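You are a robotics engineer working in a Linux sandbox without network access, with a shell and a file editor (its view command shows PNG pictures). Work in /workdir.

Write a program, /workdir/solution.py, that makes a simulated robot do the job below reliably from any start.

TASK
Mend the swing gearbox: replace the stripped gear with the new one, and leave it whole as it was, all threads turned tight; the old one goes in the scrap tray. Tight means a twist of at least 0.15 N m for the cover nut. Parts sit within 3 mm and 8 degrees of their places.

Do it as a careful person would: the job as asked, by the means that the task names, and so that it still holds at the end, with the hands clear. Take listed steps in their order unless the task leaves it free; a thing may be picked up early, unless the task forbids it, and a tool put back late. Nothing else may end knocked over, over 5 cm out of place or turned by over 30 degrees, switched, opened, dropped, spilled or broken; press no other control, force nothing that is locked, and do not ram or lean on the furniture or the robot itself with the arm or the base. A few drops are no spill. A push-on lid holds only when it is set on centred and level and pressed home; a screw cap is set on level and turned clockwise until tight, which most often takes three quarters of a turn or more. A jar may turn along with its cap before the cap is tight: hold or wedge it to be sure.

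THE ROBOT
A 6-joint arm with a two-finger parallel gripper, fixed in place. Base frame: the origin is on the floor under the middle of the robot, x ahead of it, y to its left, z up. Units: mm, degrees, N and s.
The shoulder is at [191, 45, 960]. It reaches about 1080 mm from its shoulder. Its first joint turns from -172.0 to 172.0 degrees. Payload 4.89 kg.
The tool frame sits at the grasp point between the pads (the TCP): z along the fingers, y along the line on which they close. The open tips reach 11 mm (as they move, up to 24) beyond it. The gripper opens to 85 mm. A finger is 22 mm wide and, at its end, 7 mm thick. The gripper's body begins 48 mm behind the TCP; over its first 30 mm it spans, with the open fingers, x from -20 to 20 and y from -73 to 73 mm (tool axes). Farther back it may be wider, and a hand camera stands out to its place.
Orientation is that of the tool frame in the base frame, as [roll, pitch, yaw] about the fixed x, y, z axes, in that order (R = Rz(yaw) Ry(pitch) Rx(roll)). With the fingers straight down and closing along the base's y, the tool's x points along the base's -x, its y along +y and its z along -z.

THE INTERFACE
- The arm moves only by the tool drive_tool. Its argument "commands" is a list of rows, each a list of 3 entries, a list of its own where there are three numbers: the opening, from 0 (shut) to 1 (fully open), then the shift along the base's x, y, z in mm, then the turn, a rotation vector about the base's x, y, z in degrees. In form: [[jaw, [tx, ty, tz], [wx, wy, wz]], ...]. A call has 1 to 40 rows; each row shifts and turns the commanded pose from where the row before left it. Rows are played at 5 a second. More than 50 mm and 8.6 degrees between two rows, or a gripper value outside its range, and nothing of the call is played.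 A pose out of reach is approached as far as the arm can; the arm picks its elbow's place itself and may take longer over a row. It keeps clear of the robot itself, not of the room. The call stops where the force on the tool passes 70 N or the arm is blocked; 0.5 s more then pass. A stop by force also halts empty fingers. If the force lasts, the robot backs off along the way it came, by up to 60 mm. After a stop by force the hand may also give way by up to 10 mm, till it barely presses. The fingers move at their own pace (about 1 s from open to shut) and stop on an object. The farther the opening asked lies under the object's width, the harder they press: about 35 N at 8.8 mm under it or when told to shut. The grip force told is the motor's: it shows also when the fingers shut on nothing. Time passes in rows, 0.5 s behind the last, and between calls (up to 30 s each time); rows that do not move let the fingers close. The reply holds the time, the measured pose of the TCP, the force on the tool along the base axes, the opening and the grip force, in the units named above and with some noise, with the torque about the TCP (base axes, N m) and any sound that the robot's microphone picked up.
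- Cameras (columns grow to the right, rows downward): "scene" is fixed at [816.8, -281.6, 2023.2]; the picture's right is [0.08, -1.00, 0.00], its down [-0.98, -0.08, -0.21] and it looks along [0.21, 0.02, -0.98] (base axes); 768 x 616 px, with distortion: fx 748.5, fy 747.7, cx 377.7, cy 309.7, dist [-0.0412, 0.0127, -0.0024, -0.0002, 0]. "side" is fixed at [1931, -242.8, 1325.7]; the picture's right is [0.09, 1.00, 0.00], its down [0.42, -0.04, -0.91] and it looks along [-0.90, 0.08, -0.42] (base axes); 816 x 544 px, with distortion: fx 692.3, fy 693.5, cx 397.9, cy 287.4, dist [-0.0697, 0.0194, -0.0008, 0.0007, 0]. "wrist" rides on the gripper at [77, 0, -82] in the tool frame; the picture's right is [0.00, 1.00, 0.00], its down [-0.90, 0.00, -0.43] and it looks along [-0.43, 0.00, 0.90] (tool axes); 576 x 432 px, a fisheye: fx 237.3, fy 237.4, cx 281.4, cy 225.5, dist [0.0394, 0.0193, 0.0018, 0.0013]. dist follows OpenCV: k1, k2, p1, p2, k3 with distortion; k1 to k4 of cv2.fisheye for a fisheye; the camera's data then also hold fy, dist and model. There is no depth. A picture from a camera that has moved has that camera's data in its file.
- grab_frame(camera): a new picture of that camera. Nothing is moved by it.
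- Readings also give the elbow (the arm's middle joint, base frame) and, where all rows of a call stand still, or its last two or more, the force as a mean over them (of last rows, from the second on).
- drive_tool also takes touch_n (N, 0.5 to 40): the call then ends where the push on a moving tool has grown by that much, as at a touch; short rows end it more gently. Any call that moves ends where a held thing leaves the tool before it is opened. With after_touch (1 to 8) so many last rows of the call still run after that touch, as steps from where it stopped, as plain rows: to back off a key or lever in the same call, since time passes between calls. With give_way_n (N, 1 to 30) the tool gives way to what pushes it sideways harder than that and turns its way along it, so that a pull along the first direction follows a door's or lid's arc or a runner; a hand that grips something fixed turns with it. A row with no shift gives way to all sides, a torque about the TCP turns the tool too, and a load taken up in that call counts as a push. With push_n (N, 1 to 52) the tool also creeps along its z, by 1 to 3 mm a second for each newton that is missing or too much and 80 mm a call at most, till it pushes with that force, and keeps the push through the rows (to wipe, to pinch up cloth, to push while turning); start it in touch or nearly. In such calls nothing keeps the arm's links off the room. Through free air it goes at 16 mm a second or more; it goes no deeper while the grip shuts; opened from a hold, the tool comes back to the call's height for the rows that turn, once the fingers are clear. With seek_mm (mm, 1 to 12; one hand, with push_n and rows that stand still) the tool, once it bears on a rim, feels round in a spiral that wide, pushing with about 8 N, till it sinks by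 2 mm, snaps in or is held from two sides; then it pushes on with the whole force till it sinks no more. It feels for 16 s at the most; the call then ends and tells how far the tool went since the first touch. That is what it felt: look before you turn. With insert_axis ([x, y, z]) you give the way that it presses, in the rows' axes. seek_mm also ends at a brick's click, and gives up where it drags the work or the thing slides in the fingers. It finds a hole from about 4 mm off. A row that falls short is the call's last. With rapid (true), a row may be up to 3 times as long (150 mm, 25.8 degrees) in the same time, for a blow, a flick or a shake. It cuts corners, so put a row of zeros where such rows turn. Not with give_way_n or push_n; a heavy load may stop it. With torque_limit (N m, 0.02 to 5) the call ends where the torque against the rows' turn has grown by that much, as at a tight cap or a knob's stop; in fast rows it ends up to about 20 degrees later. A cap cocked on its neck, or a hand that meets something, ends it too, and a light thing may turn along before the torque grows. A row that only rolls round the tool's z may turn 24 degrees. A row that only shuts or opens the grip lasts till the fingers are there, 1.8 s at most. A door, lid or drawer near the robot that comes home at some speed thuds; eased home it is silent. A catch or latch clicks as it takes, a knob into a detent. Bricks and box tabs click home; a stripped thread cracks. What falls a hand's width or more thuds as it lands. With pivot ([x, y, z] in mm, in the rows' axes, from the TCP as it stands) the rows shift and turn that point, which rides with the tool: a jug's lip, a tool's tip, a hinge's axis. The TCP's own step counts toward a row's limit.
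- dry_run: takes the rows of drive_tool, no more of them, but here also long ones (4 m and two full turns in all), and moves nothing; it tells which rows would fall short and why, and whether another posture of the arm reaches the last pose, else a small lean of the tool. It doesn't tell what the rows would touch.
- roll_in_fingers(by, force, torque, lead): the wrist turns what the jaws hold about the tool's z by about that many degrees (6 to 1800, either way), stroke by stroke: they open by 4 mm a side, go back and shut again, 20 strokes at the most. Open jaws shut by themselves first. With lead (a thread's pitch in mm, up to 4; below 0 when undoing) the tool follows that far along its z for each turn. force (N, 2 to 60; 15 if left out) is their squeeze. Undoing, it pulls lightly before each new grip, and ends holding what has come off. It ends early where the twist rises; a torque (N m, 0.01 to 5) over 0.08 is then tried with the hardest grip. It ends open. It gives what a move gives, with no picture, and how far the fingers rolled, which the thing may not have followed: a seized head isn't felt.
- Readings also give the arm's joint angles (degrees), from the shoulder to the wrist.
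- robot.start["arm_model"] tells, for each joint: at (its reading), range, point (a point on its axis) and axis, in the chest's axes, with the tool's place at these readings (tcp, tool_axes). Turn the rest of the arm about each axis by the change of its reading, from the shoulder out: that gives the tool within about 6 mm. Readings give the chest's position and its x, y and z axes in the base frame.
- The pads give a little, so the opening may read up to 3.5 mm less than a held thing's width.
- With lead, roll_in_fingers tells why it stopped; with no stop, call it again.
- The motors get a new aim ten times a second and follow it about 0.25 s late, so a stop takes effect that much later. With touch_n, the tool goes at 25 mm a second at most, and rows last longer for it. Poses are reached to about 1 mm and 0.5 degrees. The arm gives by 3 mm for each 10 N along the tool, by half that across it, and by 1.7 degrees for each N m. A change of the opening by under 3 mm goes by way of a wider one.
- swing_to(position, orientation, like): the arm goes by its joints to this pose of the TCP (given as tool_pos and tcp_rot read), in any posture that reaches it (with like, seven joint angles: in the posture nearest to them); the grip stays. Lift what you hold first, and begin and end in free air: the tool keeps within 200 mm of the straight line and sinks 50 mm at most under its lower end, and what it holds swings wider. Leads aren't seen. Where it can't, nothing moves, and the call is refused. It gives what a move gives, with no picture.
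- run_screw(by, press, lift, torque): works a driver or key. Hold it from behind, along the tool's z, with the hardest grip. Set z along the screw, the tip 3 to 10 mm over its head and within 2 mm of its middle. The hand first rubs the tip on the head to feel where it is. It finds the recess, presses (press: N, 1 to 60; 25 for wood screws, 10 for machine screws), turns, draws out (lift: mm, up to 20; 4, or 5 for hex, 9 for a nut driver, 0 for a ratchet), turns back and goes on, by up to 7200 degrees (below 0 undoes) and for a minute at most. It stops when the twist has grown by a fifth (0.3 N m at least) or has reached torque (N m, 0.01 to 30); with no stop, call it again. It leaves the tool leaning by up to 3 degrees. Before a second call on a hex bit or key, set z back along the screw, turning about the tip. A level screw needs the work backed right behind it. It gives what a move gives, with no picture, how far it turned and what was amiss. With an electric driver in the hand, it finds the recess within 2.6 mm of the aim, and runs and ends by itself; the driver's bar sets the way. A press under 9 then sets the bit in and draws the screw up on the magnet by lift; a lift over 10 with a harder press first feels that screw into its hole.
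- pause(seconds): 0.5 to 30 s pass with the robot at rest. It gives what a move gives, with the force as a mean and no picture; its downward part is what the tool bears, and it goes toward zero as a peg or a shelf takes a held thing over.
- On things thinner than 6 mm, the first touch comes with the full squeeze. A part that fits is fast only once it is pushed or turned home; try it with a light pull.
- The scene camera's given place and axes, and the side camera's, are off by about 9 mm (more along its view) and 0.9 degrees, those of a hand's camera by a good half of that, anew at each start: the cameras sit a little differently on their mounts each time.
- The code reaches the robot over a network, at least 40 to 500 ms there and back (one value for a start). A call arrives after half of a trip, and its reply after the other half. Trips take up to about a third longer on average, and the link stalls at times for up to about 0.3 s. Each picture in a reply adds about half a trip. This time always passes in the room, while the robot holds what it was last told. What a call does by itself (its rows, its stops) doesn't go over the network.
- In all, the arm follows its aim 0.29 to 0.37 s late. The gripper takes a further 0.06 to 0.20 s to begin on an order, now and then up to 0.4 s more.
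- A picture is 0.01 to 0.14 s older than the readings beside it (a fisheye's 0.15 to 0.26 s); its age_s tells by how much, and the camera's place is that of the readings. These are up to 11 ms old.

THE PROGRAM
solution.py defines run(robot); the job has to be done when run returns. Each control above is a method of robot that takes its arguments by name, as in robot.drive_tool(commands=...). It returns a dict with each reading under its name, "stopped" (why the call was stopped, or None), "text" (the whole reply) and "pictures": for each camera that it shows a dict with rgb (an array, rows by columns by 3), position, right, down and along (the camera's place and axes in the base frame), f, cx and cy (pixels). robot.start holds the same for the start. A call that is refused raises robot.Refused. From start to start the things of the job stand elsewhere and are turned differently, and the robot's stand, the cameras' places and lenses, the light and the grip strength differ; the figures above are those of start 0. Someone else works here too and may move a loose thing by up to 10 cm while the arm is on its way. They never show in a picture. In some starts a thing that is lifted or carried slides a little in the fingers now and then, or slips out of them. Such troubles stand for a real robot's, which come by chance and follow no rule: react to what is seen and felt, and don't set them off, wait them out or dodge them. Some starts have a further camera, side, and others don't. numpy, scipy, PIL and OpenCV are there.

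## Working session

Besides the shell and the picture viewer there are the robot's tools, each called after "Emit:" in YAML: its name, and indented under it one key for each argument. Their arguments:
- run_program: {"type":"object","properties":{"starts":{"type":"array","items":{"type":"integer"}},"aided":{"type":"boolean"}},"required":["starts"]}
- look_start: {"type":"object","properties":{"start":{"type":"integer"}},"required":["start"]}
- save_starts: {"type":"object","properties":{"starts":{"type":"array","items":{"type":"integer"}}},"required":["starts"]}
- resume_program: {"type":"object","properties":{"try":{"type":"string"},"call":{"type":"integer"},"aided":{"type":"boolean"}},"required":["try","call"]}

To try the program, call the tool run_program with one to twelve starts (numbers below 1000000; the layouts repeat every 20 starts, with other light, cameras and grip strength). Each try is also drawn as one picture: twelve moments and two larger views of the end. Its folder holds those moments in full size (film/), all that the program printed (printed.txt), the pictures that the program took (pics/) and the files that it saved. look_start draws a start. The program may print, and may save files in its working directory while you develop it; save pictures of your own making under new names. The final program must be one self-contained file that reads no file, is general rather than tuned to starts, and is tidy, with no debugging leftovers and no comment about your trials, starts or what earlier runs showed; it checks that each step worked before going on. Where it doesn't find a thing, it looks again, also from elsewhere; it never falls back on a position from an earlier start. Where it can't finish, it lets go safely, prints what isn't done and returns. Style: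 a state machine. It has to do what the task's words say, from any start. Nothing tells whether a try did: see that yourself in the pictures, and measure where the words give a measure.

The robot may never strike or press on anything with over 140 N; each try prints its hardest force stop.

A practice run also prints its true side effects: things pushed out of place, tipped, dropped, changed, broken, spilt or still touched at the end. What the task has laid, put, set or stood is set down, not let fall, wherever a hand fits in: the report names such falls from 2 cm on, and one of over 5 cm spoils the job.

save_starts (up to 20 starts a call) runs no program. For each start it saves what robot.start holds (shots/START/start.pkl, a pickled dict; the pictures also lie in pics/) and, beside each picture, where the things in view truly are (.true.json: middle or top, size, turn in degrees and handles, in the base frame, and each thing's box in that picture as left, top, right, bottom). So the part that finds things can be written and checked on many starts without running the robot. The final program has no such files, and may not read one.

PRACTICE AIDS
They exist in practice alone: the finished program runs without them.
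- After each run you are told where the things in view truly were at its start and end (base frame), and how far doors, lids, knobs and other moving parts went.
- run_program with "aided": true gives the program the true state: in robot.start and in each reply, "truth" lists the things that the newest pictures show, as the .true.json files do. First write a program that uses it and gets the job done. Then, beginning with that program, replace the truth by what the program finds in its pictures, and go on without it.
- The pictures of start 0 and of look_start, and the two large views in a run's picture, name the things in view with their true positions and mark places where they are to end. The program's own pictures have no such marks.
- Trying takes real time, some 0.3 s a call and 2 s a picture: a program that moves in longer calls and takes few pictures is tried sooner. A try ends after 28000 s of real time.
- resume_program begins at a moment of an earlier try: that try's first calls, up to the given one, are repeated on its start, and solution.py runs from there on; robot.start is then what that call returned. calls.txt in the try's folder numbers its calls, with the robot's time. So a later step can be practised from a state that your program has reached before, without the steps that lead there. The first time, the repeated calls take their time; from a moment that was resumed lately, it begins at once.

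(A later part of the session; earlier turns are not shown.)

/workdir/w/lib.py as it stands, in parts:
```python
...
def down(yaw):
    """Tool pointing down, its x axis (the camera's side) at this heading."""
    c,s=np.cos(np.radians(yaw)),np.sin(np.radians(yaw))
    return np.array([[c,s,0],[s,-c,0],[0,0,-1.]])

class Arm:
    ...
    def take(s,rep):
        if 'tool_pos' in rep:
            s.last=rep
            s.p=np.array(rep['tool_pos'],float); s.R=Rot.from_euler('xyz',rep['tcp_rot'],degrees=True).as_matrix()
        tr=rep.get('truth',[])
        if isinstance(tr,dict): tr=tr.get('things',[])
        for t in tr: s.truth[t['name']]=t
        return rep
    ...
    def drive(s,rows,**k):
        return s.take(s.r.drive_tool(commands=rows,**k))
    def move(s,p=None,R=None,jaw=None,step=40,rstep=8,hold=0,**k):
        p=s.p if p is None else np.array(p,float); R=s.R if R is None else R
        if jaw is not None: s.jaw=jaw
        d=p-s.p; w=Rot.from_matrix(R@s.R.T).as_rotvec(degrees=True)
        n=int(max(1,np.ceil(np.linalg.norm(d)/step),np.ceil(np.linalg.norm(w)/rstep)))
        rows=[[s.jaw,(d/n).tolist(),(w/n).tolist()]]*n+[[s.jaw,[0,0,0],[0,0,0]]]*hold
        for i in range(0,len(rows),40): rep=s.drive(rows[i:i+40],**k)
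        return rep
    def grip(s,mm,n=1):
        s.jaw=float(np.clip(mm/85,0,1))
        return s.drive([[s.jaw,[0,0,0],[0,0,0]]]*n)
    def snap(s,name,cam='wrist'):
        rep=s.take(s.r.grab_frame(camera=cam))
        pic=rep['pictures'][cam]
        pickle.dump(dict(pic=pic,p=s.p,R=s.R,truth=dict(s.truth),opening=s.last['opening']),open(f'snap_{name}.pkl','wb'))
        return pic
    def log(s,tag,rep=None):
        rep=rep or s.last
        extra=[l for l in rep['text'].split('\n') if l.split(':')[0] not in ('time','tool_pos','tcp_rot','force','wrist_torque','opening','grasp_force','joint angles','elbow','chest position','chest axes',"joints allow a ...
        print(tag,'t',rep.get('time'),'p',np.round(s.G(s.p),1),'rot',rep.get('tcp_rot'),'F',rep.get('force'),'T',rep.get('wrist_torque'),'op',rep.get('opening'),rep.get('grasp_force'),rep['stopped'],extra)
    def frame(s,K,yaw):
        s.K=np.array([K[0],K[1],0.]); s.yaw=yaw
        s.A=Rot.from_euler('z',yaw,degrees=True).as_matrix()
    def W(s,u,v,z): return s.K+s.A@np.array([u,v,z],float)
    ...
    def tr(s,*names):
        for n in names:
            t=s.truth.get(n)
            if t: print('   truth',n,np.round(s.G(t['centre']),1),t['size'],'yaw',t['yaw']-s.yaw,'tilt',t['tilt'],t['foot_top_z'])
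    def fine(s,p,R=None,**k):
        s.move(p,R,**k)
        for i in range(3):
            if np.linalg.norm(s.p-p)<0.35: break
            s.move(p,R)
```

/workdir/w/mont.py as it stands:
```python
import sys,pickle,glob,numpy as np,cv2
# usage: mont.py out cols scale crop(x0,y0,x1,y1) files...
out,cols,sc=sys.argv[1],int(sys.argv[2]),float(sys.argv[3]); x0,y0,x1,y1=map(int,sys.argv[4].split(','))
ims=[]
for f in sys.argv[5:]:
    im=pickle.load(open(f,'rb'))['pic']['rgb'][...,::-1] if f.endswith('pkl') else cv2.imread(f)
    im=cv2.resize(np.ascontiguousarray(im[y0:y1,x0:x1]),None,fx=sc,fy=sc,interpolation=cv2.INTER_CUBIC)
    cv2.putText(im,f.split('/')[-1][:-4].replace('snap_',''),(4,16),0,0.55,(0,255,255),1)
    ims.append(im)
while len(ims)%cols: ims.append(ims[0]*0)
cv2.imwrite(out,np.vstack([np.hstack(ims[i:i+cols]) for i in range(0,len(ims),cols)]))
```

View /workdir/w/m.png

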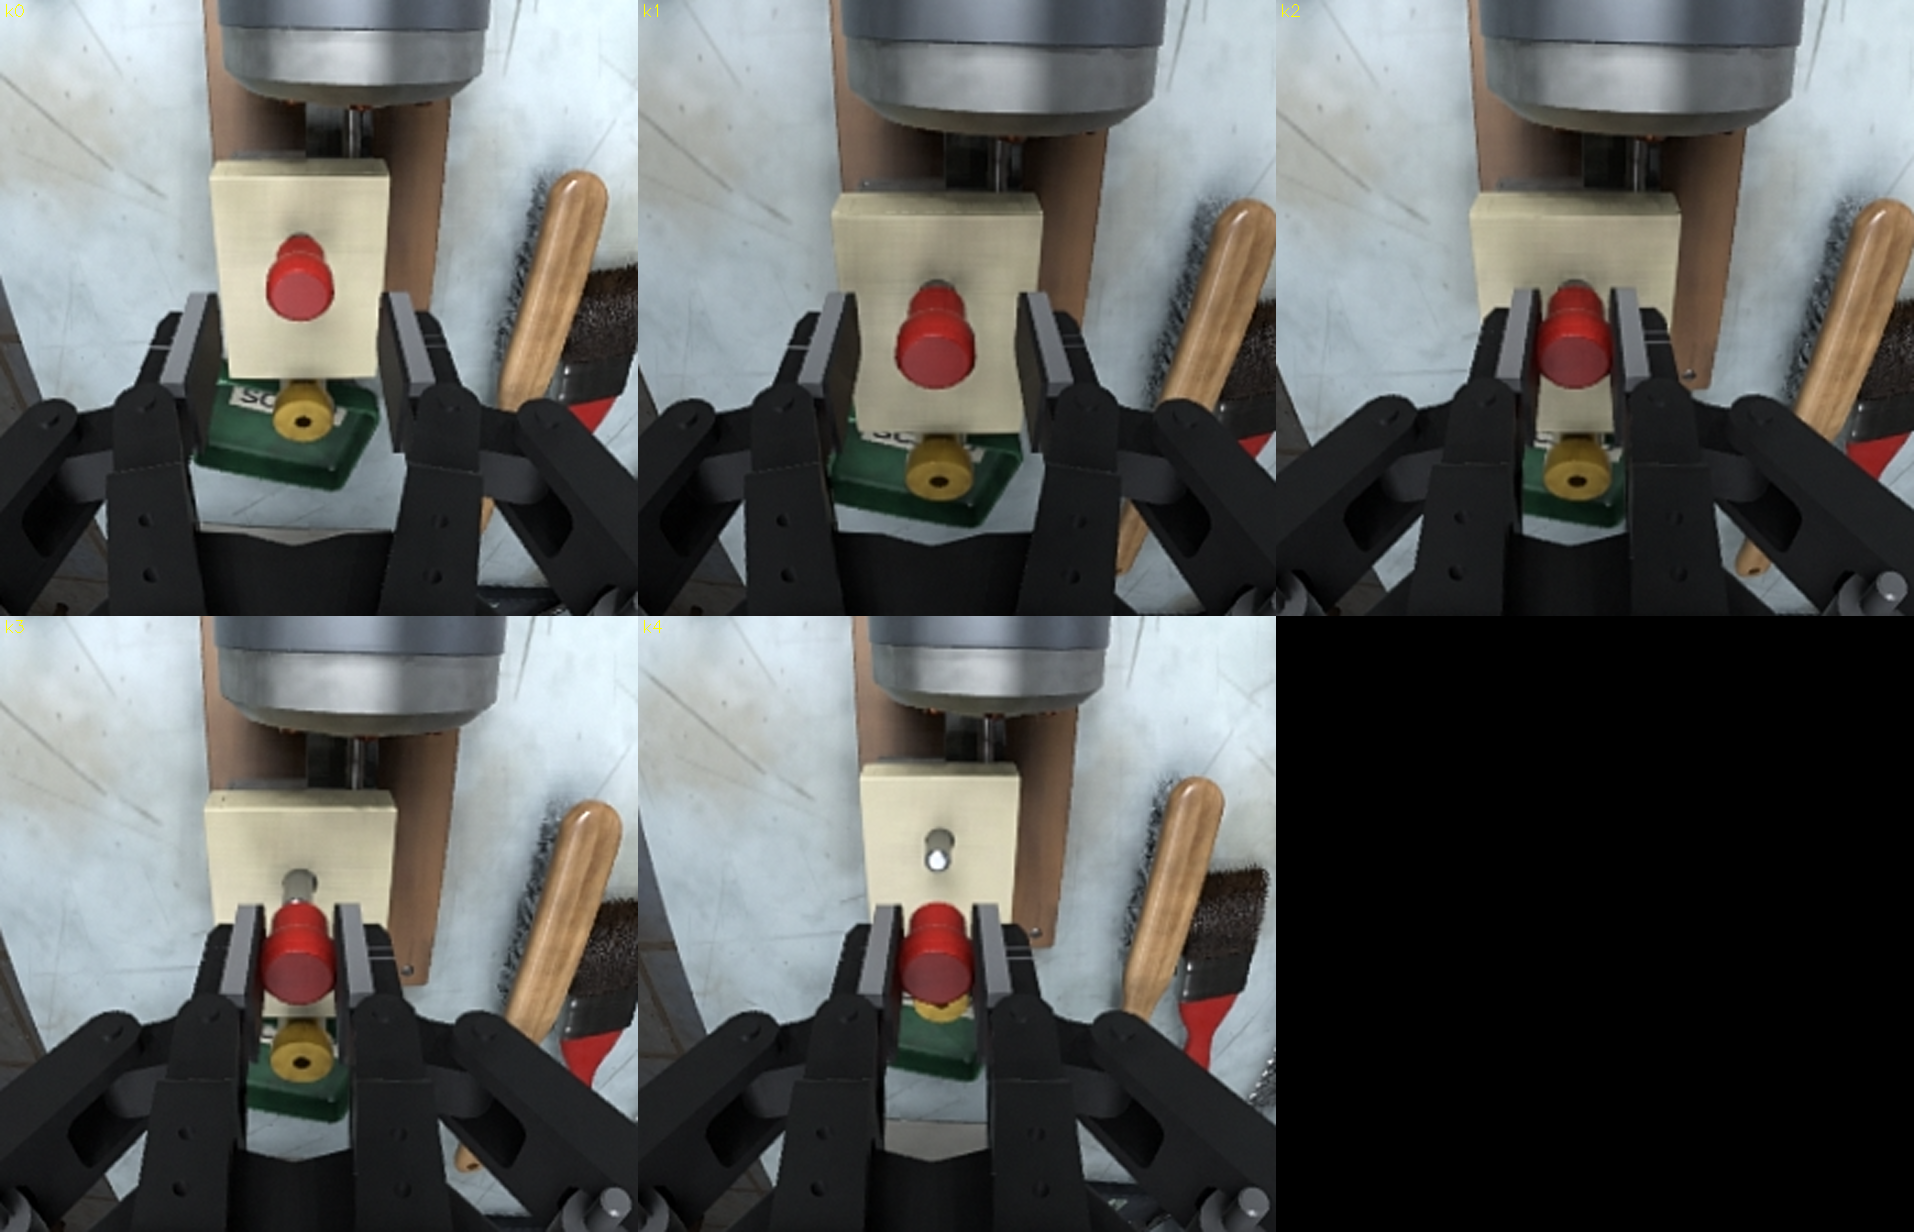

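```bash
cd /workdir; cat > w/e3.py <<'E'
def run(robot):
    a=Arm(robot); a.frame([808.6,-230.6],45); a.jaw=0
    H=down(a.yaw+180)
    a.move(a.W(-50,-100,920),H); a.move(a.W(-50,-100,797),H); a.log('low')
    a.move(a.W(-50,-100,780),H,step=2,touch_n=3); a.log('touch'); a.tr('swing knob')
    a.grip(40); a.log('open'); a.move(a.W(-50,-100,900),H); a.snap('p0'); a.tr('swing knob')
    a.move(a.W(69.5,0,900),H,jaw=.5); a.snap('n0')
    a.fine(a.W(69.5,0,863),H); a.log('at'); a.snap('n1')
    a.take(robot.roll_in_fingers(by=-360,force=30,lead=-1,torque=1.0)); a.log('roll'); a.snap('n2'); a.tr('cover nut')
    a.take(robot.roll_in_fingers(by=-360,force=30,lead=-1)); a.log('roll'); a.snap('n3'); a.tr('cover nut')
E
cat w/lib.py w/e3.py > solution.py
```

```text
(no output)
```

Emit:
resume_program:
  try: "003_start0"
  call: 24
  aided: true

```text
start 0: the program ran to its end; ended at 113 s after 17 calls; force stops 0; side effects: none; picture: runs/004_start0/film.png
truly, at the start (base frame, mm): new gear middle [804.0, -396.0, 774.0], turned -167.0 degrees; gearbox cover middle [828.0, -212.0, 828.0], turned 45.0 degrees; cover nut middle [858.0, -182.0, 837.0], turned 45.0 degrees; swing knob middle [809.0, -231.0, 855.0], turned 45.0 degrees; scrap top [932.0, -127.0, 764.0], turned 118.0 degrees
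truly, at the end (base frame, mm): new gear middle [804.0, -396.0, 774.0], turned -167.0 degrees; clutch spindle middle [809.0, -231.0, 829.0], turned 45.0 degrees; gearbox cover middle [828.0, -212.0, 828.0], turned 45.0 degrees; cover nut middle [858.0, -182.0, 839.0], turned 44.0 degrees; swing knob middle [844.0, -335.0, 771.0], turned 45.0 degrees; scrap top [932.0, -127.0, 764.0], turned 118.0 degrees; scrap tray middle [932.0, -127.0, 771.0], turned 118.0 degrees; wire brush middle [810.0, -60.0, 780.0], turned -138.0 degrees; paint brush middle [792.0, 14.0, 768.0], turned -127.0 degrees; insulating tape middle [601.0, -134.0, 769.0], turned -135.0 degrees; woven basket middle [620.0, 52.0, 809.0], turned -135.0 degrees; tare key middle [1017.0, 174.0, 781.0], slid to -0.0 (shut 0.0, open 2.0); fan canopy middle [871.0, 214.0, 785.0], turned -135.0 degrees; steel mesh middle [728.0, 191.0, 762.0], turned -135.0 degrees; gearbox leaflet middle [1192.0, 89.0, 892.0], turned 41.0 degrees
truly, parts that move: tare key slides from 0 (shut) to 2 (open) mm: -0 at the start, -0 to -0 on the way, -0 at the end
low t 28.4 p [ -50.  -100.9  798.6] rot [-180.0, -0.3, -134.8] F [-0.1, -0.7, -0.9] T [-0.03, 0.0, 0.02] op 19.5 35.4 None []
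touch t 30.7 p [-49.3 -98.5 787.9] rot [-180.0, -0.3, -134.8] F [1.3, 0.8, 1.5] T [0.01, -0.01, -0.01] op 19.5 34.8 stopped in row 8: the force on the tool changed by as much as was asked; the commanded pose now lies on the row's line, as far along as the tool got ["stopped in row 8: the force on the tool changed by as much as was asked; the commanded pose now lies on the row's line, as far along as the tool got"]
   truth swing knob [-48.8 -98.9 771. ] [20.0, 20.0, 23.0] yaw 0.0 tilt 1 [760.0, 783.0]
open t 32.2 p [-49.3 -98.5 787.9] rot [-180.0, -0.3, -134.8] F [0.1, 0.7, -0.5] T [-0.01, 0.01, -0.01] op 40.2 0.0 None ['mean force: [0.15, 0.16, 0.08]']
   truth swing knob [-48.8 -98.9 771. ] [20.0, 20.0, 23.0] yaw 0.0 tilt 0 [760.0, 783.0]
at t 40.4 p [ 69.3   0.6 862.8] rot [-179.5, 0.1, -135.2] F [0.6, 0.2, 0.4] T [0.0, 0.02, 0.04] op 42.5 0.2 None []
roll t 76.5 p [ 69.7  -0.1 864. ] rot [-179.7, 0.3, -135.4] F [-0.8, -0.8, -0.3] T [0.0, -0.01, -0.01] op 35.7 0.0 None ['mean force: [-0.08, -0.06, 0.14]', 'fingers rolled: -360.0', 'strokes: 3']
   truth cover nut [ 69.3  -0.6 838. ] [24.0, 24.0, 26.0] yaw 0.0 tilt 0 [825.0, 851.0]
roll t 112.6 p [ 69.2  -0.3 865.5] rot [179.8, 0.4, -135.2] F [-0.6, 0.5, 0.8] T [0.03, 0.03, 0.01] op 35.7 0.0 None ['mean force: [0.17, 0.06, 0.0]', 'fingers rolled: -360.0', 'strokes: 3']
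   truth cover nut [ 69.3  -0.6 839. ] [24.0, 24.0, 26.0] yaw -1.0 tilt 0 [826.0, 852.0]
```

```bash
cd /workdir; tail -3 runs/004_start0/calls.txt; cat > w/e4.py <<'E'
def run(robot):
    a=Arm(robot); a.frame([808.6,-230.6],45)
    H=down(a.yaw+180)
    for i in range(3):
        a.take(robot.roll_in_fingers(by=-1440,force=30,lead=-1)); a.log('roll'); a.snap(f'n{i}'); a.tr('cover nut')
        if a.last['grasp_force']>5: break
    a.jaw=0
    a.move(a.p+[0,0,25]); a.log('up'); a.snap('n4'); a.tr('cover nut')
E
cat w/lib.py w/e4.py > solution.py
```

```text
39 76.7 s grab_frame
40 112.6 s roll_in_fingers
41 112.8 s grab_frame
```

Emit:
resume_program:
  try: "004_start0"
  call: 41
  aided: true

```text
start 0: the program ran to its end; ended at 241 s after 6 calls; force stops 0; side effects: gb nut is still touched; picture: runs/005_start0/film.png
truly, at the start (base frame, mm): new gear middle [804.0, -396.0, 774.0], turned -167.0 degrees; gearbox cover middle [828.0, -212.0, 828.0], turned 45.0 degrees; cover nut middle [858.0, -182.0, 837.0], turned 45.0 degrees; swing knob middle [809.0, -231.0, 855.0], turned 45.0 degrees; scrap top [932.0, -127.0, 764.0], turned 118.0 degrees
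truly, at the end (base frame, mm): new gear middle [804.0, -396.0, 774.0], turned -167.0 degrees; clutch spindle middle [809.0, -231.0, 829.0], turned 45.0 degrees; gearbox cover middle [828.0, -212.0, 828.0], turned 45.0 degrees; cover nut middle [857.0, -181.0, 873.0], turned 122.0 degrees; swing knob middle [843.0, -335.0, 771.0], turned 45.0 degrees; scrap top [932.0, -127.0, 764.0], turned 118.0 degrees; scrap tray middle [932.0, -127.0, 771.0], turned 118.0 degrees; wire brush middle [810.0, -60.0, 780.0], turned -138.0 degrees; paint brush middle [792.0, 14.0, 768.0], turned -127.0 degrees; insulating tape middle [601.0, -134.0, 769.0], turned -135.0 degrees; woven basket middle [620.0, 52.0, 809.0], turned -135.0 degrees; tare key middle [1017.0, 174.0, 781.0], slid to -0.0 (shut 0.0, open 2.0); fan canopy middle [871.0, 214.0, 785.0], turned -135.0 degrees; steel mesh middle [728.0, 191.0, 762.0], turned -135.0 degrees; gearbox leaflet middle [1192.0, 89.0, 892.0], turned 41.0 degrees
truly, parts that move: tare key slides from 0 (shut) to 2 (open) mm: -0 at the start, -0 to -0 on the way, -0 at the end
roll t 177.0 p [ 69.5  -0.2 867.6] rot [-180.0, 0.5, -55.6] F [0.7, -0.5, 0.1] T [0.01, 0.0, -0.01] op 35.5 0.0 None ['mean force: [-0.25, -0.12, 0.1]', 'fingers rolled: -800.0', 'strokes: 5']
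   truth cover nut [ 69.3  -0.6 841. ] [24.0, 24.0, 26.0] yaw 78.0 tilt 0 [828.0, 854.0]
roll t 239.0 p [ 69.4   0.1 874.5] rot [179.3, 0.4, -55.6] F [0.5, -0.7, 0.0] T [0.02, 0.04, 0.04] op 23.9 35.0 it has come off its thread and is still held ['fingers rolled: -720.0', 'strokes: 5', 'stopped: it has come off its thread and is still held']
   truth cover nut [ 70.    0.1 847. ] [24.0, 24.0, 26.0] yaw 77.0 tilt 1 [834.0, 860.0]
up t 240.4 p [ 69.7   0.1 900. ] rot [179.3, 0.4, -55.6] F [-0.3, 0.3, -0.6] T [0.02, 0.01, 0.02] op 23.9 34.6 None []
   truth cover nut [ 69.3   0.8 873. ] [24.0, 24.0, 26.0] yaw 77.0 tilt 1 [860.0, 886.0]
```

```bash
cd /workdir; cat > w/e5.py <<'E'
def run(robot):
    a=Arm(robot); a.frame([808.6,-230.6],45); a.jaw=0
    H=down(a.yaw+180)
    a.move(a.W(69.5,0,900),H); a.snap('n5')
    a.move(a.W(0,-100,900),H); a.move(a.W(0,-100,795),H); a.log('low')
    a.move(a.W(0,-100,778),H,step=2,touch_n=3); a.log('touch'); a.tr('cover nut')
    a.grip(40); a.log('open'); a.move(a.W(0,-100,900),H); a.snap('p0'); a.tr('cover nut')
    a.move(a.W(69.5,0,890),H,jaw=1); a.snap('c0')
    a.move(a.W(30,0,890),H,jaw=1); a.snap('c1')
    a.fine(a.W(20,0,846),H); a.log('at'); a.snap('c2')
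    a.grip(0); a.log('grip'); a.snap('c3')
    for i in range(4):
        a.drive([[0,[0,0,3],[0,0,0]]]); a.log('pull')
    a.move(a.p+[0,0,40],step=5,touch_n=8); a.log('up'); a.snap('c4'); a.tr('gearbox cover','clutch spindle','stripped gear')
    a.move(a.W(80,-110,900),H); a.move(a.W(80,-110,795),H); a.log('low'); a.snap('c5')
    a.move(a.W(80,-110,775),H,step=2,touch_n=3); a.log('touch'); a.tr('gearbox cover')
    a.grip(85); a.log('open'); a.move(a.W(80,-110,890),H); a.snap('c6'); a.tr('gearbox cover')
    for i,(dy,z) in enumerate([(180,885),(225,885),(270,885),(135,885),(90,885),(0,885)]):
        a.move(a.W(20,0,z),down(a.yaw+dy),hold=1); a.snap(f'i{i}')
    a.tr('gearbox cover','clutch spindle','stripped gear'); print(list(a.truth))
    a.move(a.W(20,0,900),H)
E
cat w/lib.py w/e5.py > solution.py
```

```text
(no output)
```

Emit:
resume_program:
  try: "005_start0"
  call: 47
  aided: true

```text
start 0: the program ran to its end; ended at 303 s after 45 calls; force stops 0; side effects: none; picture: runs/006_start0/film.png
truly, at the start (base frame, mm): new gear middle [804.0, -396.0, 774.0], turned -167.0 degrees; gearbox cover middle [828.0, -212.0, 828.0], turned 45.0 degrees; cover nut middle [858.0, -182.0, 837.0], turned 45.0 degrees; swing knob middle [809.0, -231.0, 855.0], turned 45.0 degrees; scrap top [932.0, -127.0, 764.0], turned 118.0 degrees
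truly, at the end (base frame, mm): new gear middle [804.0, -396.0, 774.0], turned -167.0 degrees; clutch spindle middle [809.0, -231.0, 829.0], turned 45.0 degrees; gearbox cover middle [949.0, -247.0, 768.0], turned 45.0 degrees; cover nut middle [880.0, -301.0, 773.0], turned 42.0 degrees; swing knob middle [843.0, -335.0, 771.0], turned 45.0 degrees; stripped gear middle [828.0, -211.0, 818.0], turned 45.0 degrees; scrap top [932.0, -127.0, 764.0], turned 118.0 degrees; wire brush middle [810.0, -60.0, 780.0], turned -138.0 degrees; scrap tray middle [932.0, -127.0, 771.0], turned 118.0 degrees; paint brush middle [792.0, 14.0, 768.0], turned -127.0 degrees; insulating tape middle [601.0, -134.0, 769.0], turned -135.0 degrees; woven basket middle [620.0, 52.0, 809.0], turned -135.0 degrees; steel mesh middle [728.0, 191.0, 762.0], turned -135.0 degrees; fan canopy middle [871.0, 214.0, 785.0], turned -135.0 degrees
truly, parts that move: tare key slides from 0 (shut) to 2 (open) mm: -0 at the start, -0 to -0 on the way, -0 at the end
0.04, 0.01] op 85.3 0.1 None []
grip t 262.3 p [ 19.7   0.3 846.5] rot [-179.7, 0.2, -135.2] F [0.8, 0.2, 0.5] T [0.0, 0.01, 0.04] op 57.9 34.2 None ['mean force: [0.43, -0.35, 0.34]']
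pull t 263.7 p [ 19.9   0.5 849.1] rot [-179.7, 0.2, -135.2] F [2.5, -2.0, -1.7] T [-0.05, -0.01, -0.01] op 57.9 33.7 None []
pull t 264.8 p [ 19.1   0.7 851.5] rot [-179.7, 0.2, -135.2] F [0.5, -0.1, -0.5] T [-0.03, -0.03, -0.03] op 57.9 34.5 None []
pull t 265.9 p [ 19.4   0.6 854.6] rot [-179.7, 0.2, -135.2] F [0.3, -0.3, -0.6] T [0.01, -0.03, -0.03] op 57.9 34.3 None []
pull t 267.0 p [ 19.4   0.6 857.5] rot [-179.7, 0.2, -135.2] F [0.4, -0.1, 0.3] T [0.03, 0.01, 0.01] op 57.9 34.7 None []
up t 269.4 p [ 19.4   1.1 898.6] rot [-179.7, 0.2, -135.2] F [0.0, -0.2, -0.3] T [0.04, 0.0, 0.0] op 57.9 33.7 None []
   truth gearbox cover [ 26.9   0.8 880. ] [105.0, 58.0, 17.0] yaw 0.0 tilt 0 [872.0, 889.0]
   truth clutch spindle [ -0.   -0.6 829. ] [27.0, 27.0, 51.0] yaw 0.0 tilt 0 [804.0, 855.0]
   truth stripped gear [ 27.6   0.1 818. ] [43.0, 43.0, 29.0] yaw 0.0 tilt 0 [804.0, 833.0]
low t 273.0 p [  80.8 -110.1  793.7] rot [179.9, -0.1, -134.7] F [-1.1, 0.6, -0.4] T [0.02, 0.02, 0.02] op 57.9 33.8 None []
touch t 275.5 p [  80.8 -110.9  786.7] rot [-180.0, 0.1, -134.6] F [-0.3, 0.3, 0.1] T [-0.01, -0.04, -0.01] op 57.9 33.6 stopped in row 7: the force on the tool changed by as much as was asked; the commanded pose now lies on the row's line, as far along as the tool got ["stopped in row 7: the force on the tool changed by as much as was asked; the commanded pose now lies on the row's line, as far along as the tool got"]
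   truth gearbox cover [  87.7 -110.9  768. ] [105.0, 58.0, 17.0] yaw 1.0 tilt 0 [760.0, 777.0]
open t 276.9 p [  80.1 -110.2  786.5] rot [-180.0, 0.1, -135.1] F [-0.2, 0.0, -0.3] T [-0.03, 0.03, 0.03] op 84.9 0.0 None ['mean force: [0.37, -0.07, -0.14]']
   truth gearbox cover [  87.7 -110.9  768. ] [105.0, 58.0, 17.0] yaw 0.0 tilt 0 [760.0, 777.0]
   truth gearbox cover [  87.7 -110.9  768. ] [105.0, 58.0, 17.0] yaw 0.0 tilt 0 [760.0, 777.0]
   truth clutch spindle [ -0.   -0.6 829. ] [27.0, 27.0, 51.0] yaw 0.0 tilt 0 [804.0, 855.0]
   truth stripped gear [ 27.6   0.1 818. ] [43.0, 43.0, 29.0] yaw 0.0 tilt 0 [804.0, 833.0]
['new gear', 'clutch spindle', 'gearbox cover', 'cover nut', 'swing knob', 'scrap', 'scrap tray', 'wire brush', 'paint brush', 'insulating tape', 'woven basket', 'tare key', 'fan canopy', 'steel mesh', 'gearbox leaflet', 'stripped gear']
```

```bash
cd /workdir; R=runs/006_start0; head -7 $R/printed.txt | cut -c1-200; python3 w/mont.py w/m.png 3 2.4 160,90,420,350 $R/snap_i*.pkl;  python3 w/mont.py w/m2.png 4 1.65 140,120,430,400 $R/snap_n5.pkl $R/snap_c*.pkl
```

```text
low t 246.8 p [  0.6 -99.8 798.7] rot [-180.0, 0.2, -134.9] F [-1.3, 0.2, 7.2] T [0.04, 0.04, 0.03] op 23.5 35.1 None []
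touch t 248.0 p [   0.6 -100.1  798.6] rot [-180.0, 0.2, -134.9] F [0.6, 0.4, 0.9] T [-0.02, 0.0, -0.01] op 23.5 35.2 stopped in row 3: the force on the tool changed by as much as was asked; the comma
   truth cover nut [   0.7 -100.3  773. ] [24.0, 24.0, 26.0] yaw -3.0 tilt 0 [760.0, 786.0]
open t 249.5 p [   0.6 -100.1  798.6] rot [179.9, 0.2, -134.9] F [0.2, 0.4, -0.3] T [-0.05, 0.01, 0.01] op 40.5 0.1 None ['mean force: [-0.27, -0.29, 0.38]']
   truth cover nut [   0.7 -100.3  773. ] [24.0, 24.0, 26.0] yaw -3.0 tilt 0 [760.0, 786.0]
at t 259.6 p [ 19.7   0.9 846.3] rot [-179.7, 0.2, -135.2] F [0.2, 0.4, 0.3] T [-0.01, -0.04, 0.01] op 85.3 0.1 None []
grip t 262.3 p [ 19.7   0.3 846.5] rot [-179.7, 0.2, -135.2] F [0.8, 0.2, 0.5] T [0.0, 0.01, 0.04] op 57.9 34.2 None ['mean force: [0.43, -0.35, 0.34]']
```

View /workdir/w/m.png

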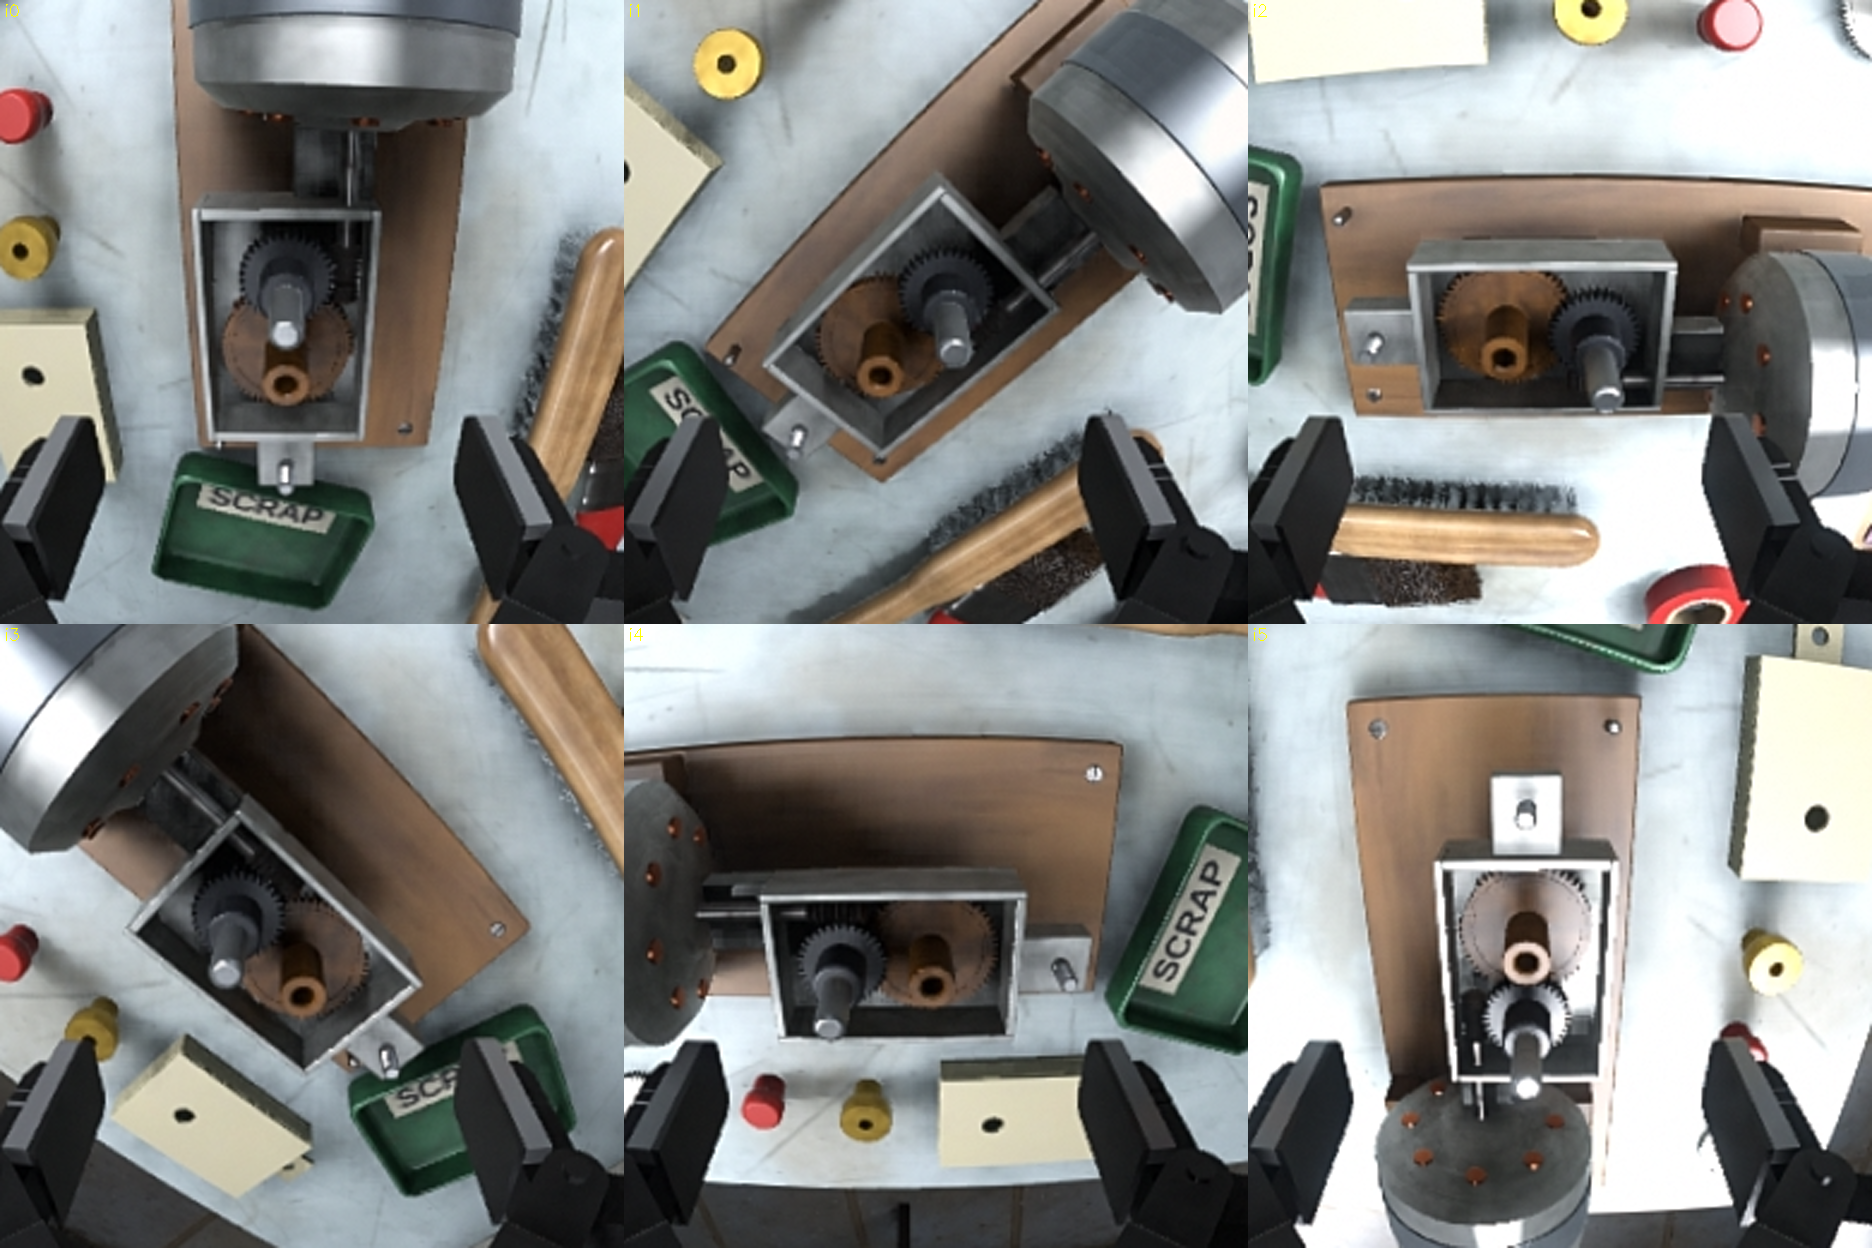

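View /workdir/w/m2.png

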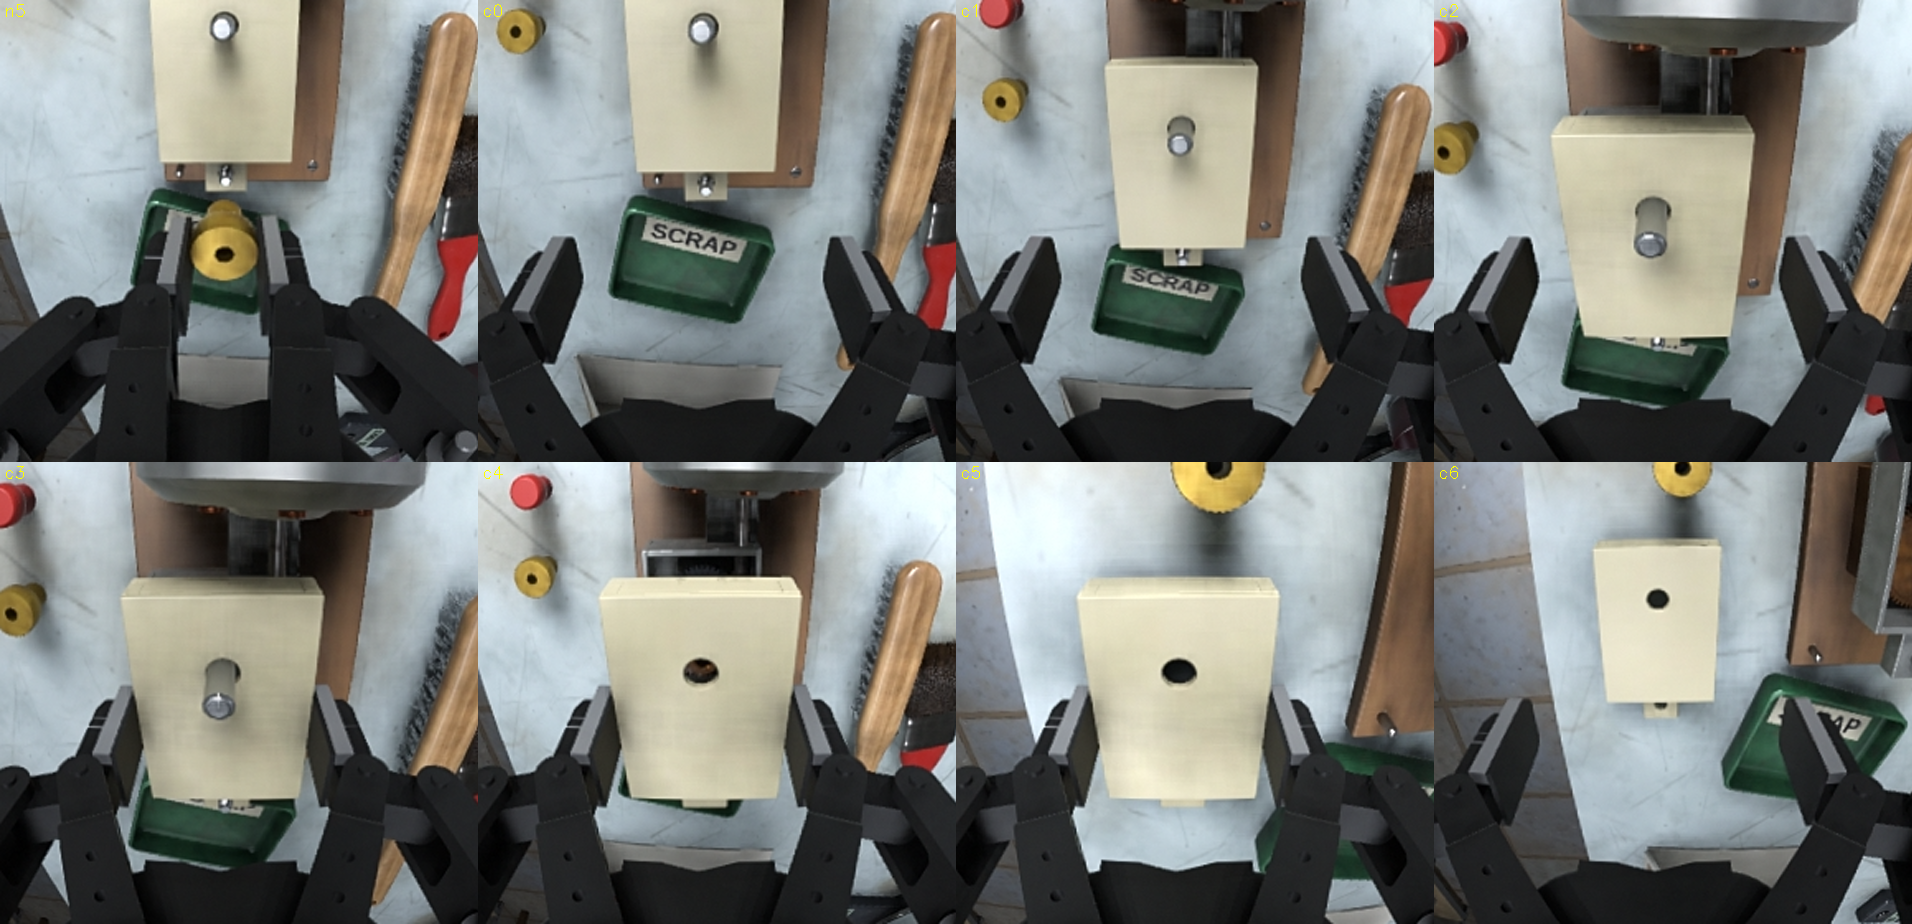

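```bash
cd /workdir; cat > w/cam.py <<'E'
import numpy as np, cv2, pickle, glob
from scipy.spatial.transform import Rotation as Rot
from scipy.optimize import least_squares
np.set_printoptions(suppress=True,precision=2,linewidth=200)
def load(f): return pickle.load(open(f,'rb'))
class Cam:
    def __init__(s,pic,m=np.zeros(6)):
        s.pic=pic; s.rgb=pic['rgb']
        R=np.array([pic['right'],pic['down'],pic['along']],float).T
        U,_,V=np.linalg.svd(R); R=U@V
        s.R0=R; s.p0=np.array(pic['position'],float)
        s.f=np.array([pic['f'],pic.get('fy',pic['f'])]); s.c=np.array([pic['cx'],pic['cy']]); s.k=np.array(pic['dist']); s.fish=pic['model']=='fisheye'
        s.set(m)
    def set(s,m):
        s.R=s.R0@Rot.from_rotvec(m[3:],degrees=True).as_matrix(); s.p=s.p0+s.R0@m[:3]; return s
    def proj(s,P):
        X=(np.asarray(P,float)-s.p)@s.R
        if s.fish:
            r=np.hypot(X[...,0],X[...,1])+1e-12; t=np.arctan2(r,X[...,2]); t2=t*t; k=s.k
            d=t*(1+t2*(k[0]+t2*(k[1]+t2*(k[2]+t2*k[3]))))
            return X[...,:2]*(d/r)[...,None]*s.f+s.c
        x=X[...,0]/X[...,2]; y=X[...,1]/X[...,2]; r2=x*x+y*y; k=s.k
        g=1+r2*(k[0]+r2*(k[1]+r2*k[4]))
        return np.stack([x*g+2*k[2]*x*y+k[3]*(r2+2*x*x),y*g+k[2]*(r2+2*y*y)+2*k[3]*x*y],-1)*s.f+s.c
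    def ray(s,uv):
        q=(np.asarray(uv,float)-s.c)/s.f; d=np.linalg.norm(q,axis=-1)+1e-12; t=d.copy(); k=s.k
        for _ in range(8):
            t2=t*t; t=d/(1+t2*(k[0]+t2*(k[1]+t2*(k[2]+t2*k[3]))))
        v=np.concatenate([q*(np.sin(t)/d)[...,None],np.cos(t)[...,None]],-1)
        return v@s.R.T
    def hit(s,uv,z):
        d=s.ray(uv); return s.p+d*((z-s.p[2])/d[...,2])[...,None]
K=np.array([808.6,-230.6,0]); A=Rot.from_euler('z',45,degrees=True).as_matrix()
W=lambda p:K+np.asarray(p,float)@A.T
G=lambda p:(np.asarray(p,float)-K)@A
E
cat > w/ba0.py <<'E'
import sys; sys.path.insert(0,'w')
from cam import *
import itertools
fs=sorted(glob.glob('runs/002_start0/snap_*.pkl'))
S=[load(f) for f in fs]; C=[Cam(s['pic']) for s in S]
for s,c in zip(S,C): print(s['R'].T@(c.p-s['p']), Rot.from_matrix(s['R'].T@c.R).as_rotvec(degrees=True))
# rectified table views, SIFT
def rect(c,z,res=1.0,u0=-200,u1=300,v0=-200,v1=300):
    u,v=np.meshgrid(np.arange(u0,u1,res),np.arange(v1,v0,-res))
    P=W(np.stack([u,v,0*u+z],-1)); q=c.proj(P).astype(np.float32)
    return cv2.remap(c.rgb,q[...,0],q[...,1],cv2.INTER_CUBIC),q
sift=cv2.SIFT_create(contrastThreshold=0.015)
F=[]
for c in C:
    im,q=rect(c,770); kp,d=sift.detectAndCompute(cv2.cvtColor(im,cv2.COLOR_RGB2GRAY),None)
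    xy=np.array([k.pt for k in kp],np.float32); uv=cv2.remap(q,xy[:,:1].copy(),xy[:,1:].copy(),cv2.INTER_LINEAR)[:,0]
    F.append((xy,uv,d))
M=[]
for i,j in itertools.combinations(range(len(C)),2):
    if np.linalg.norm(C[i].p-C[j].p)<20: continue
    for m,n in cv2.BFMatcher().knnMatch(F[i][2],F[j][2],k=2):
        if m.distance<0.75*n.distance and np.linalg.norm(F[i][0][m.queryIdx]-F[j][0][m.trainIdx])<60: M.append((i,j,*F[i][1][m.queryIdx],*F[j][1][m.trainIdx]))
M=np.array(M); print(len(M))
def res(x):
    m=x
    out=np.zeros(len(M)); I=M[:,0].astype(int); J=M[:,1].astype(int)
    d1=np.zeros((len(M),3)); d2=d1.copy(); p1=d1.copy(); p2=d1.copy()
    for k,c in enumerate(C):
        c.set(m); d1[I==k]=c.ray(M[I==k,2:4]); p1[I==k]=c.p; d2[J==k]=c.ray(M[J==k,4:6]); p2[J==k]=c.p
    n=np.cross(d1,d2); n/=np.linalg.norm(n,axis=1)[:,None]
    return np.r_[((p1-p2)*n).sum(1),0.01*x]
r=least_squares(res,np.zeros(6),loss='cauchy',f_scale=1); r=least_squares(res,r.x,loss='cauchy',f_scale=.3)
print(r.x,np.median(abs(r.fun)), S[0]['R'].T@C[0].R0@r.x[:3])
E
python3 w/ba0.py
```

```text
[ 77.36  -0.29 -80.4 ] [-20.19 -19.97  88.45]
[ 77.29  -0.06 -80.67] [-20.07 -20.06  88.48]
[ 77.14   0.31 -80.56] [-20.   -20.13  88.47]
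[ 77.29   0.77 -80.27] [-19.95 -20.11  88.44]
[ 76.56   0.24 -80.64] [-19.98 -20.03  88.51]
[ 76.16   0.2  -80.4 ] [-19.95 -19.98  88.51]
[ 77.15   0.37 -80.7 ] [-19.94 -20.08  88.35]
[ 77.29  -0.23 -80.9 ] [-20.01 -20.04  88.42]
[ 76.9   -0.54 -80.3 ] [-20.08 -19.97  88.48]
[ 76.65  -0.26 -80.7 ] [-20.   -19.94  88.4 ]
2876
[  4.9    1.93 -16.55  -0.71  -0.24   1.53] 0.3381531762994714 [  5.4    4.86 -15.77]
```

```bash
cd /workdir; cat > w/chk.py <<'E'
import sys; sys.path.insert(0,'w')
from cam import *
ims=[]
for i in range(20):
    s=load(f'shots/{i}/start.pkl'); c=Cam(s['pictures']['wrist']); R=Rot.from_euler('xyz',s['tcp_rot'],degrees=True).as_matrix()
    p=s['pictures']['wrist']
    print(i,R.T@(c.p-s['tool_pos']), Rot.from_matrix(R.T@c.R).as_rotvec(degrees=True),p['f'],p['cx'],p['cy'],p['dist'],s['opening'])
    im=c.rgb[240:432,60:510].copy()
    for y in (-42.5,42.5):
        for x in (-11,11):
            q=c.proj(s['tool_pos']+R@[x,y,11])-[60,240]; cv2.circle(im,tuple(np.round(q).astype(int)),2,(255,0,0),-1)
    ims.append((255*(im/255.)**.6).astype(np.uint8))
cv2.imwrite('w/m.png',np.vstack([np.hstack(ims[i:i+4]) for i in range(0,20,4)])[...,::-1])
E
python3 w/chk.py
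```

```text
0 [ 77.6   0.3 -80.8] [-19.99 -20.07  88.42] 237.3 281.4 225.5 [0.04 0.02 0.   0.  ] 85.2
1 [ 76.9  -0.2 -80.7] [-20.03 -20.11  88.25] 237.3 281.4 225.5 [0.04 0.02 0.   0.  ] 85.2
2 [ 77.4  -0.3 -81.2] [-20.05 -19.98  88.41] 237.3 281.4 225.5 [0.04 0.02 0.   0.  ] 85.4
3 [ 77.1  -0.4 -80.7] [-20.04 -20.02  88.38] 237.3 281.4 225.5 [0.04 0.02 0.   0.  ] 85.1
4 [ 77.3   0.1 -80.8] [-19.99 -19.94  88.34] 237.3 281.4 225.5 [0.04 0.02 0.   0.  ] 84.9
5 [ 76.    0.1 -79.2] [-19.99 -20.    88.45] 237.3 281.4 225.5 [0.04 0.02 0.   0.  ] 85.0
6 [ 77.36  -0.2  -80.64] [-20.01 -19.99  88.44] 237.3 281.4 225.5 [0.04 0.02 0.   0.  ] 85.2
7 [ 77.3  -0.  -80.9] [-19.9  -20.    88.37] 237.3 281.4 225.5 [0.04 0.02 0.   0.  ] 85.3
8 [ 76.7  -0.6 -80.7] [-19.95 -20.02  88.3 ] 237.3 281.4 225.5 [0.04 0.02 0.   0.  ] 85.0
9 [ 76.9   0.9 -80.7] [-20.05 -19.93  88.39] 237.3 281.4 225.5 [0.04 0.02 0.   0.  ] 85.3
10 [ 76.8   0.4 -80.7] [-20.01 -20.03  88.36] 237.3 281.4 225.5 [0.04 0.02 0.   0.  ] 85.3
11 [ 75.9  -0.1 -78.2] [-19.89 -19.96  88.36] 237.3 281.4 225.5 [0.04 0.02 0.   0.  ] 85.4
12 [ 76.9  -0.3 -80.8] [-19.96 -19.94  88.38] 237.3 281.4 225.5 [0.04 0.02 0.   0.  ] 85.2
13 [ 77.2   0.2 -80.6] [-20.03 -19.94  88.39] 237.3 281.4 225.5 [0.04 0.02 0.   0.  ] 85.5
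14 [ 77.04  -0.4  -80.77] [-20.06 -19.97  88.26] 237.3 281.4 225.5 [0.04 0.02 0.   0.  ] 85.0
15 [ 76.6  -0.1 -80.9] [-20.05 -20.01  88.29] 237.3 281.4 225.5 [0.04 0.02 0.   0.  ] 85.2
16 [ 76.9   0.5 -80.8] [-19.97 -20.1   88.41] 237.3 281.4 225.5 [0.04 0.02 0.   0.  ] 84.9
17 [ 76.9   0.1 -81. ] [-20.04 -20.03  88.42] 237.3 281.4 225.5 [0.04 0.02 0.   0.  ] 85.3
18 [ 76.5   -0.17 -80.8 ] [-19.98 -20.01  88.4 ] 237.3 281.4 225.5 [0.04 0.02 0.   0.  ] 85.2
19 [ 76.76   0.2  -80.73] [-19.99 -19.89  88.35] 237.3 281.4 225.5 [0.04 0.02 0.   0.  ] 85.3
```

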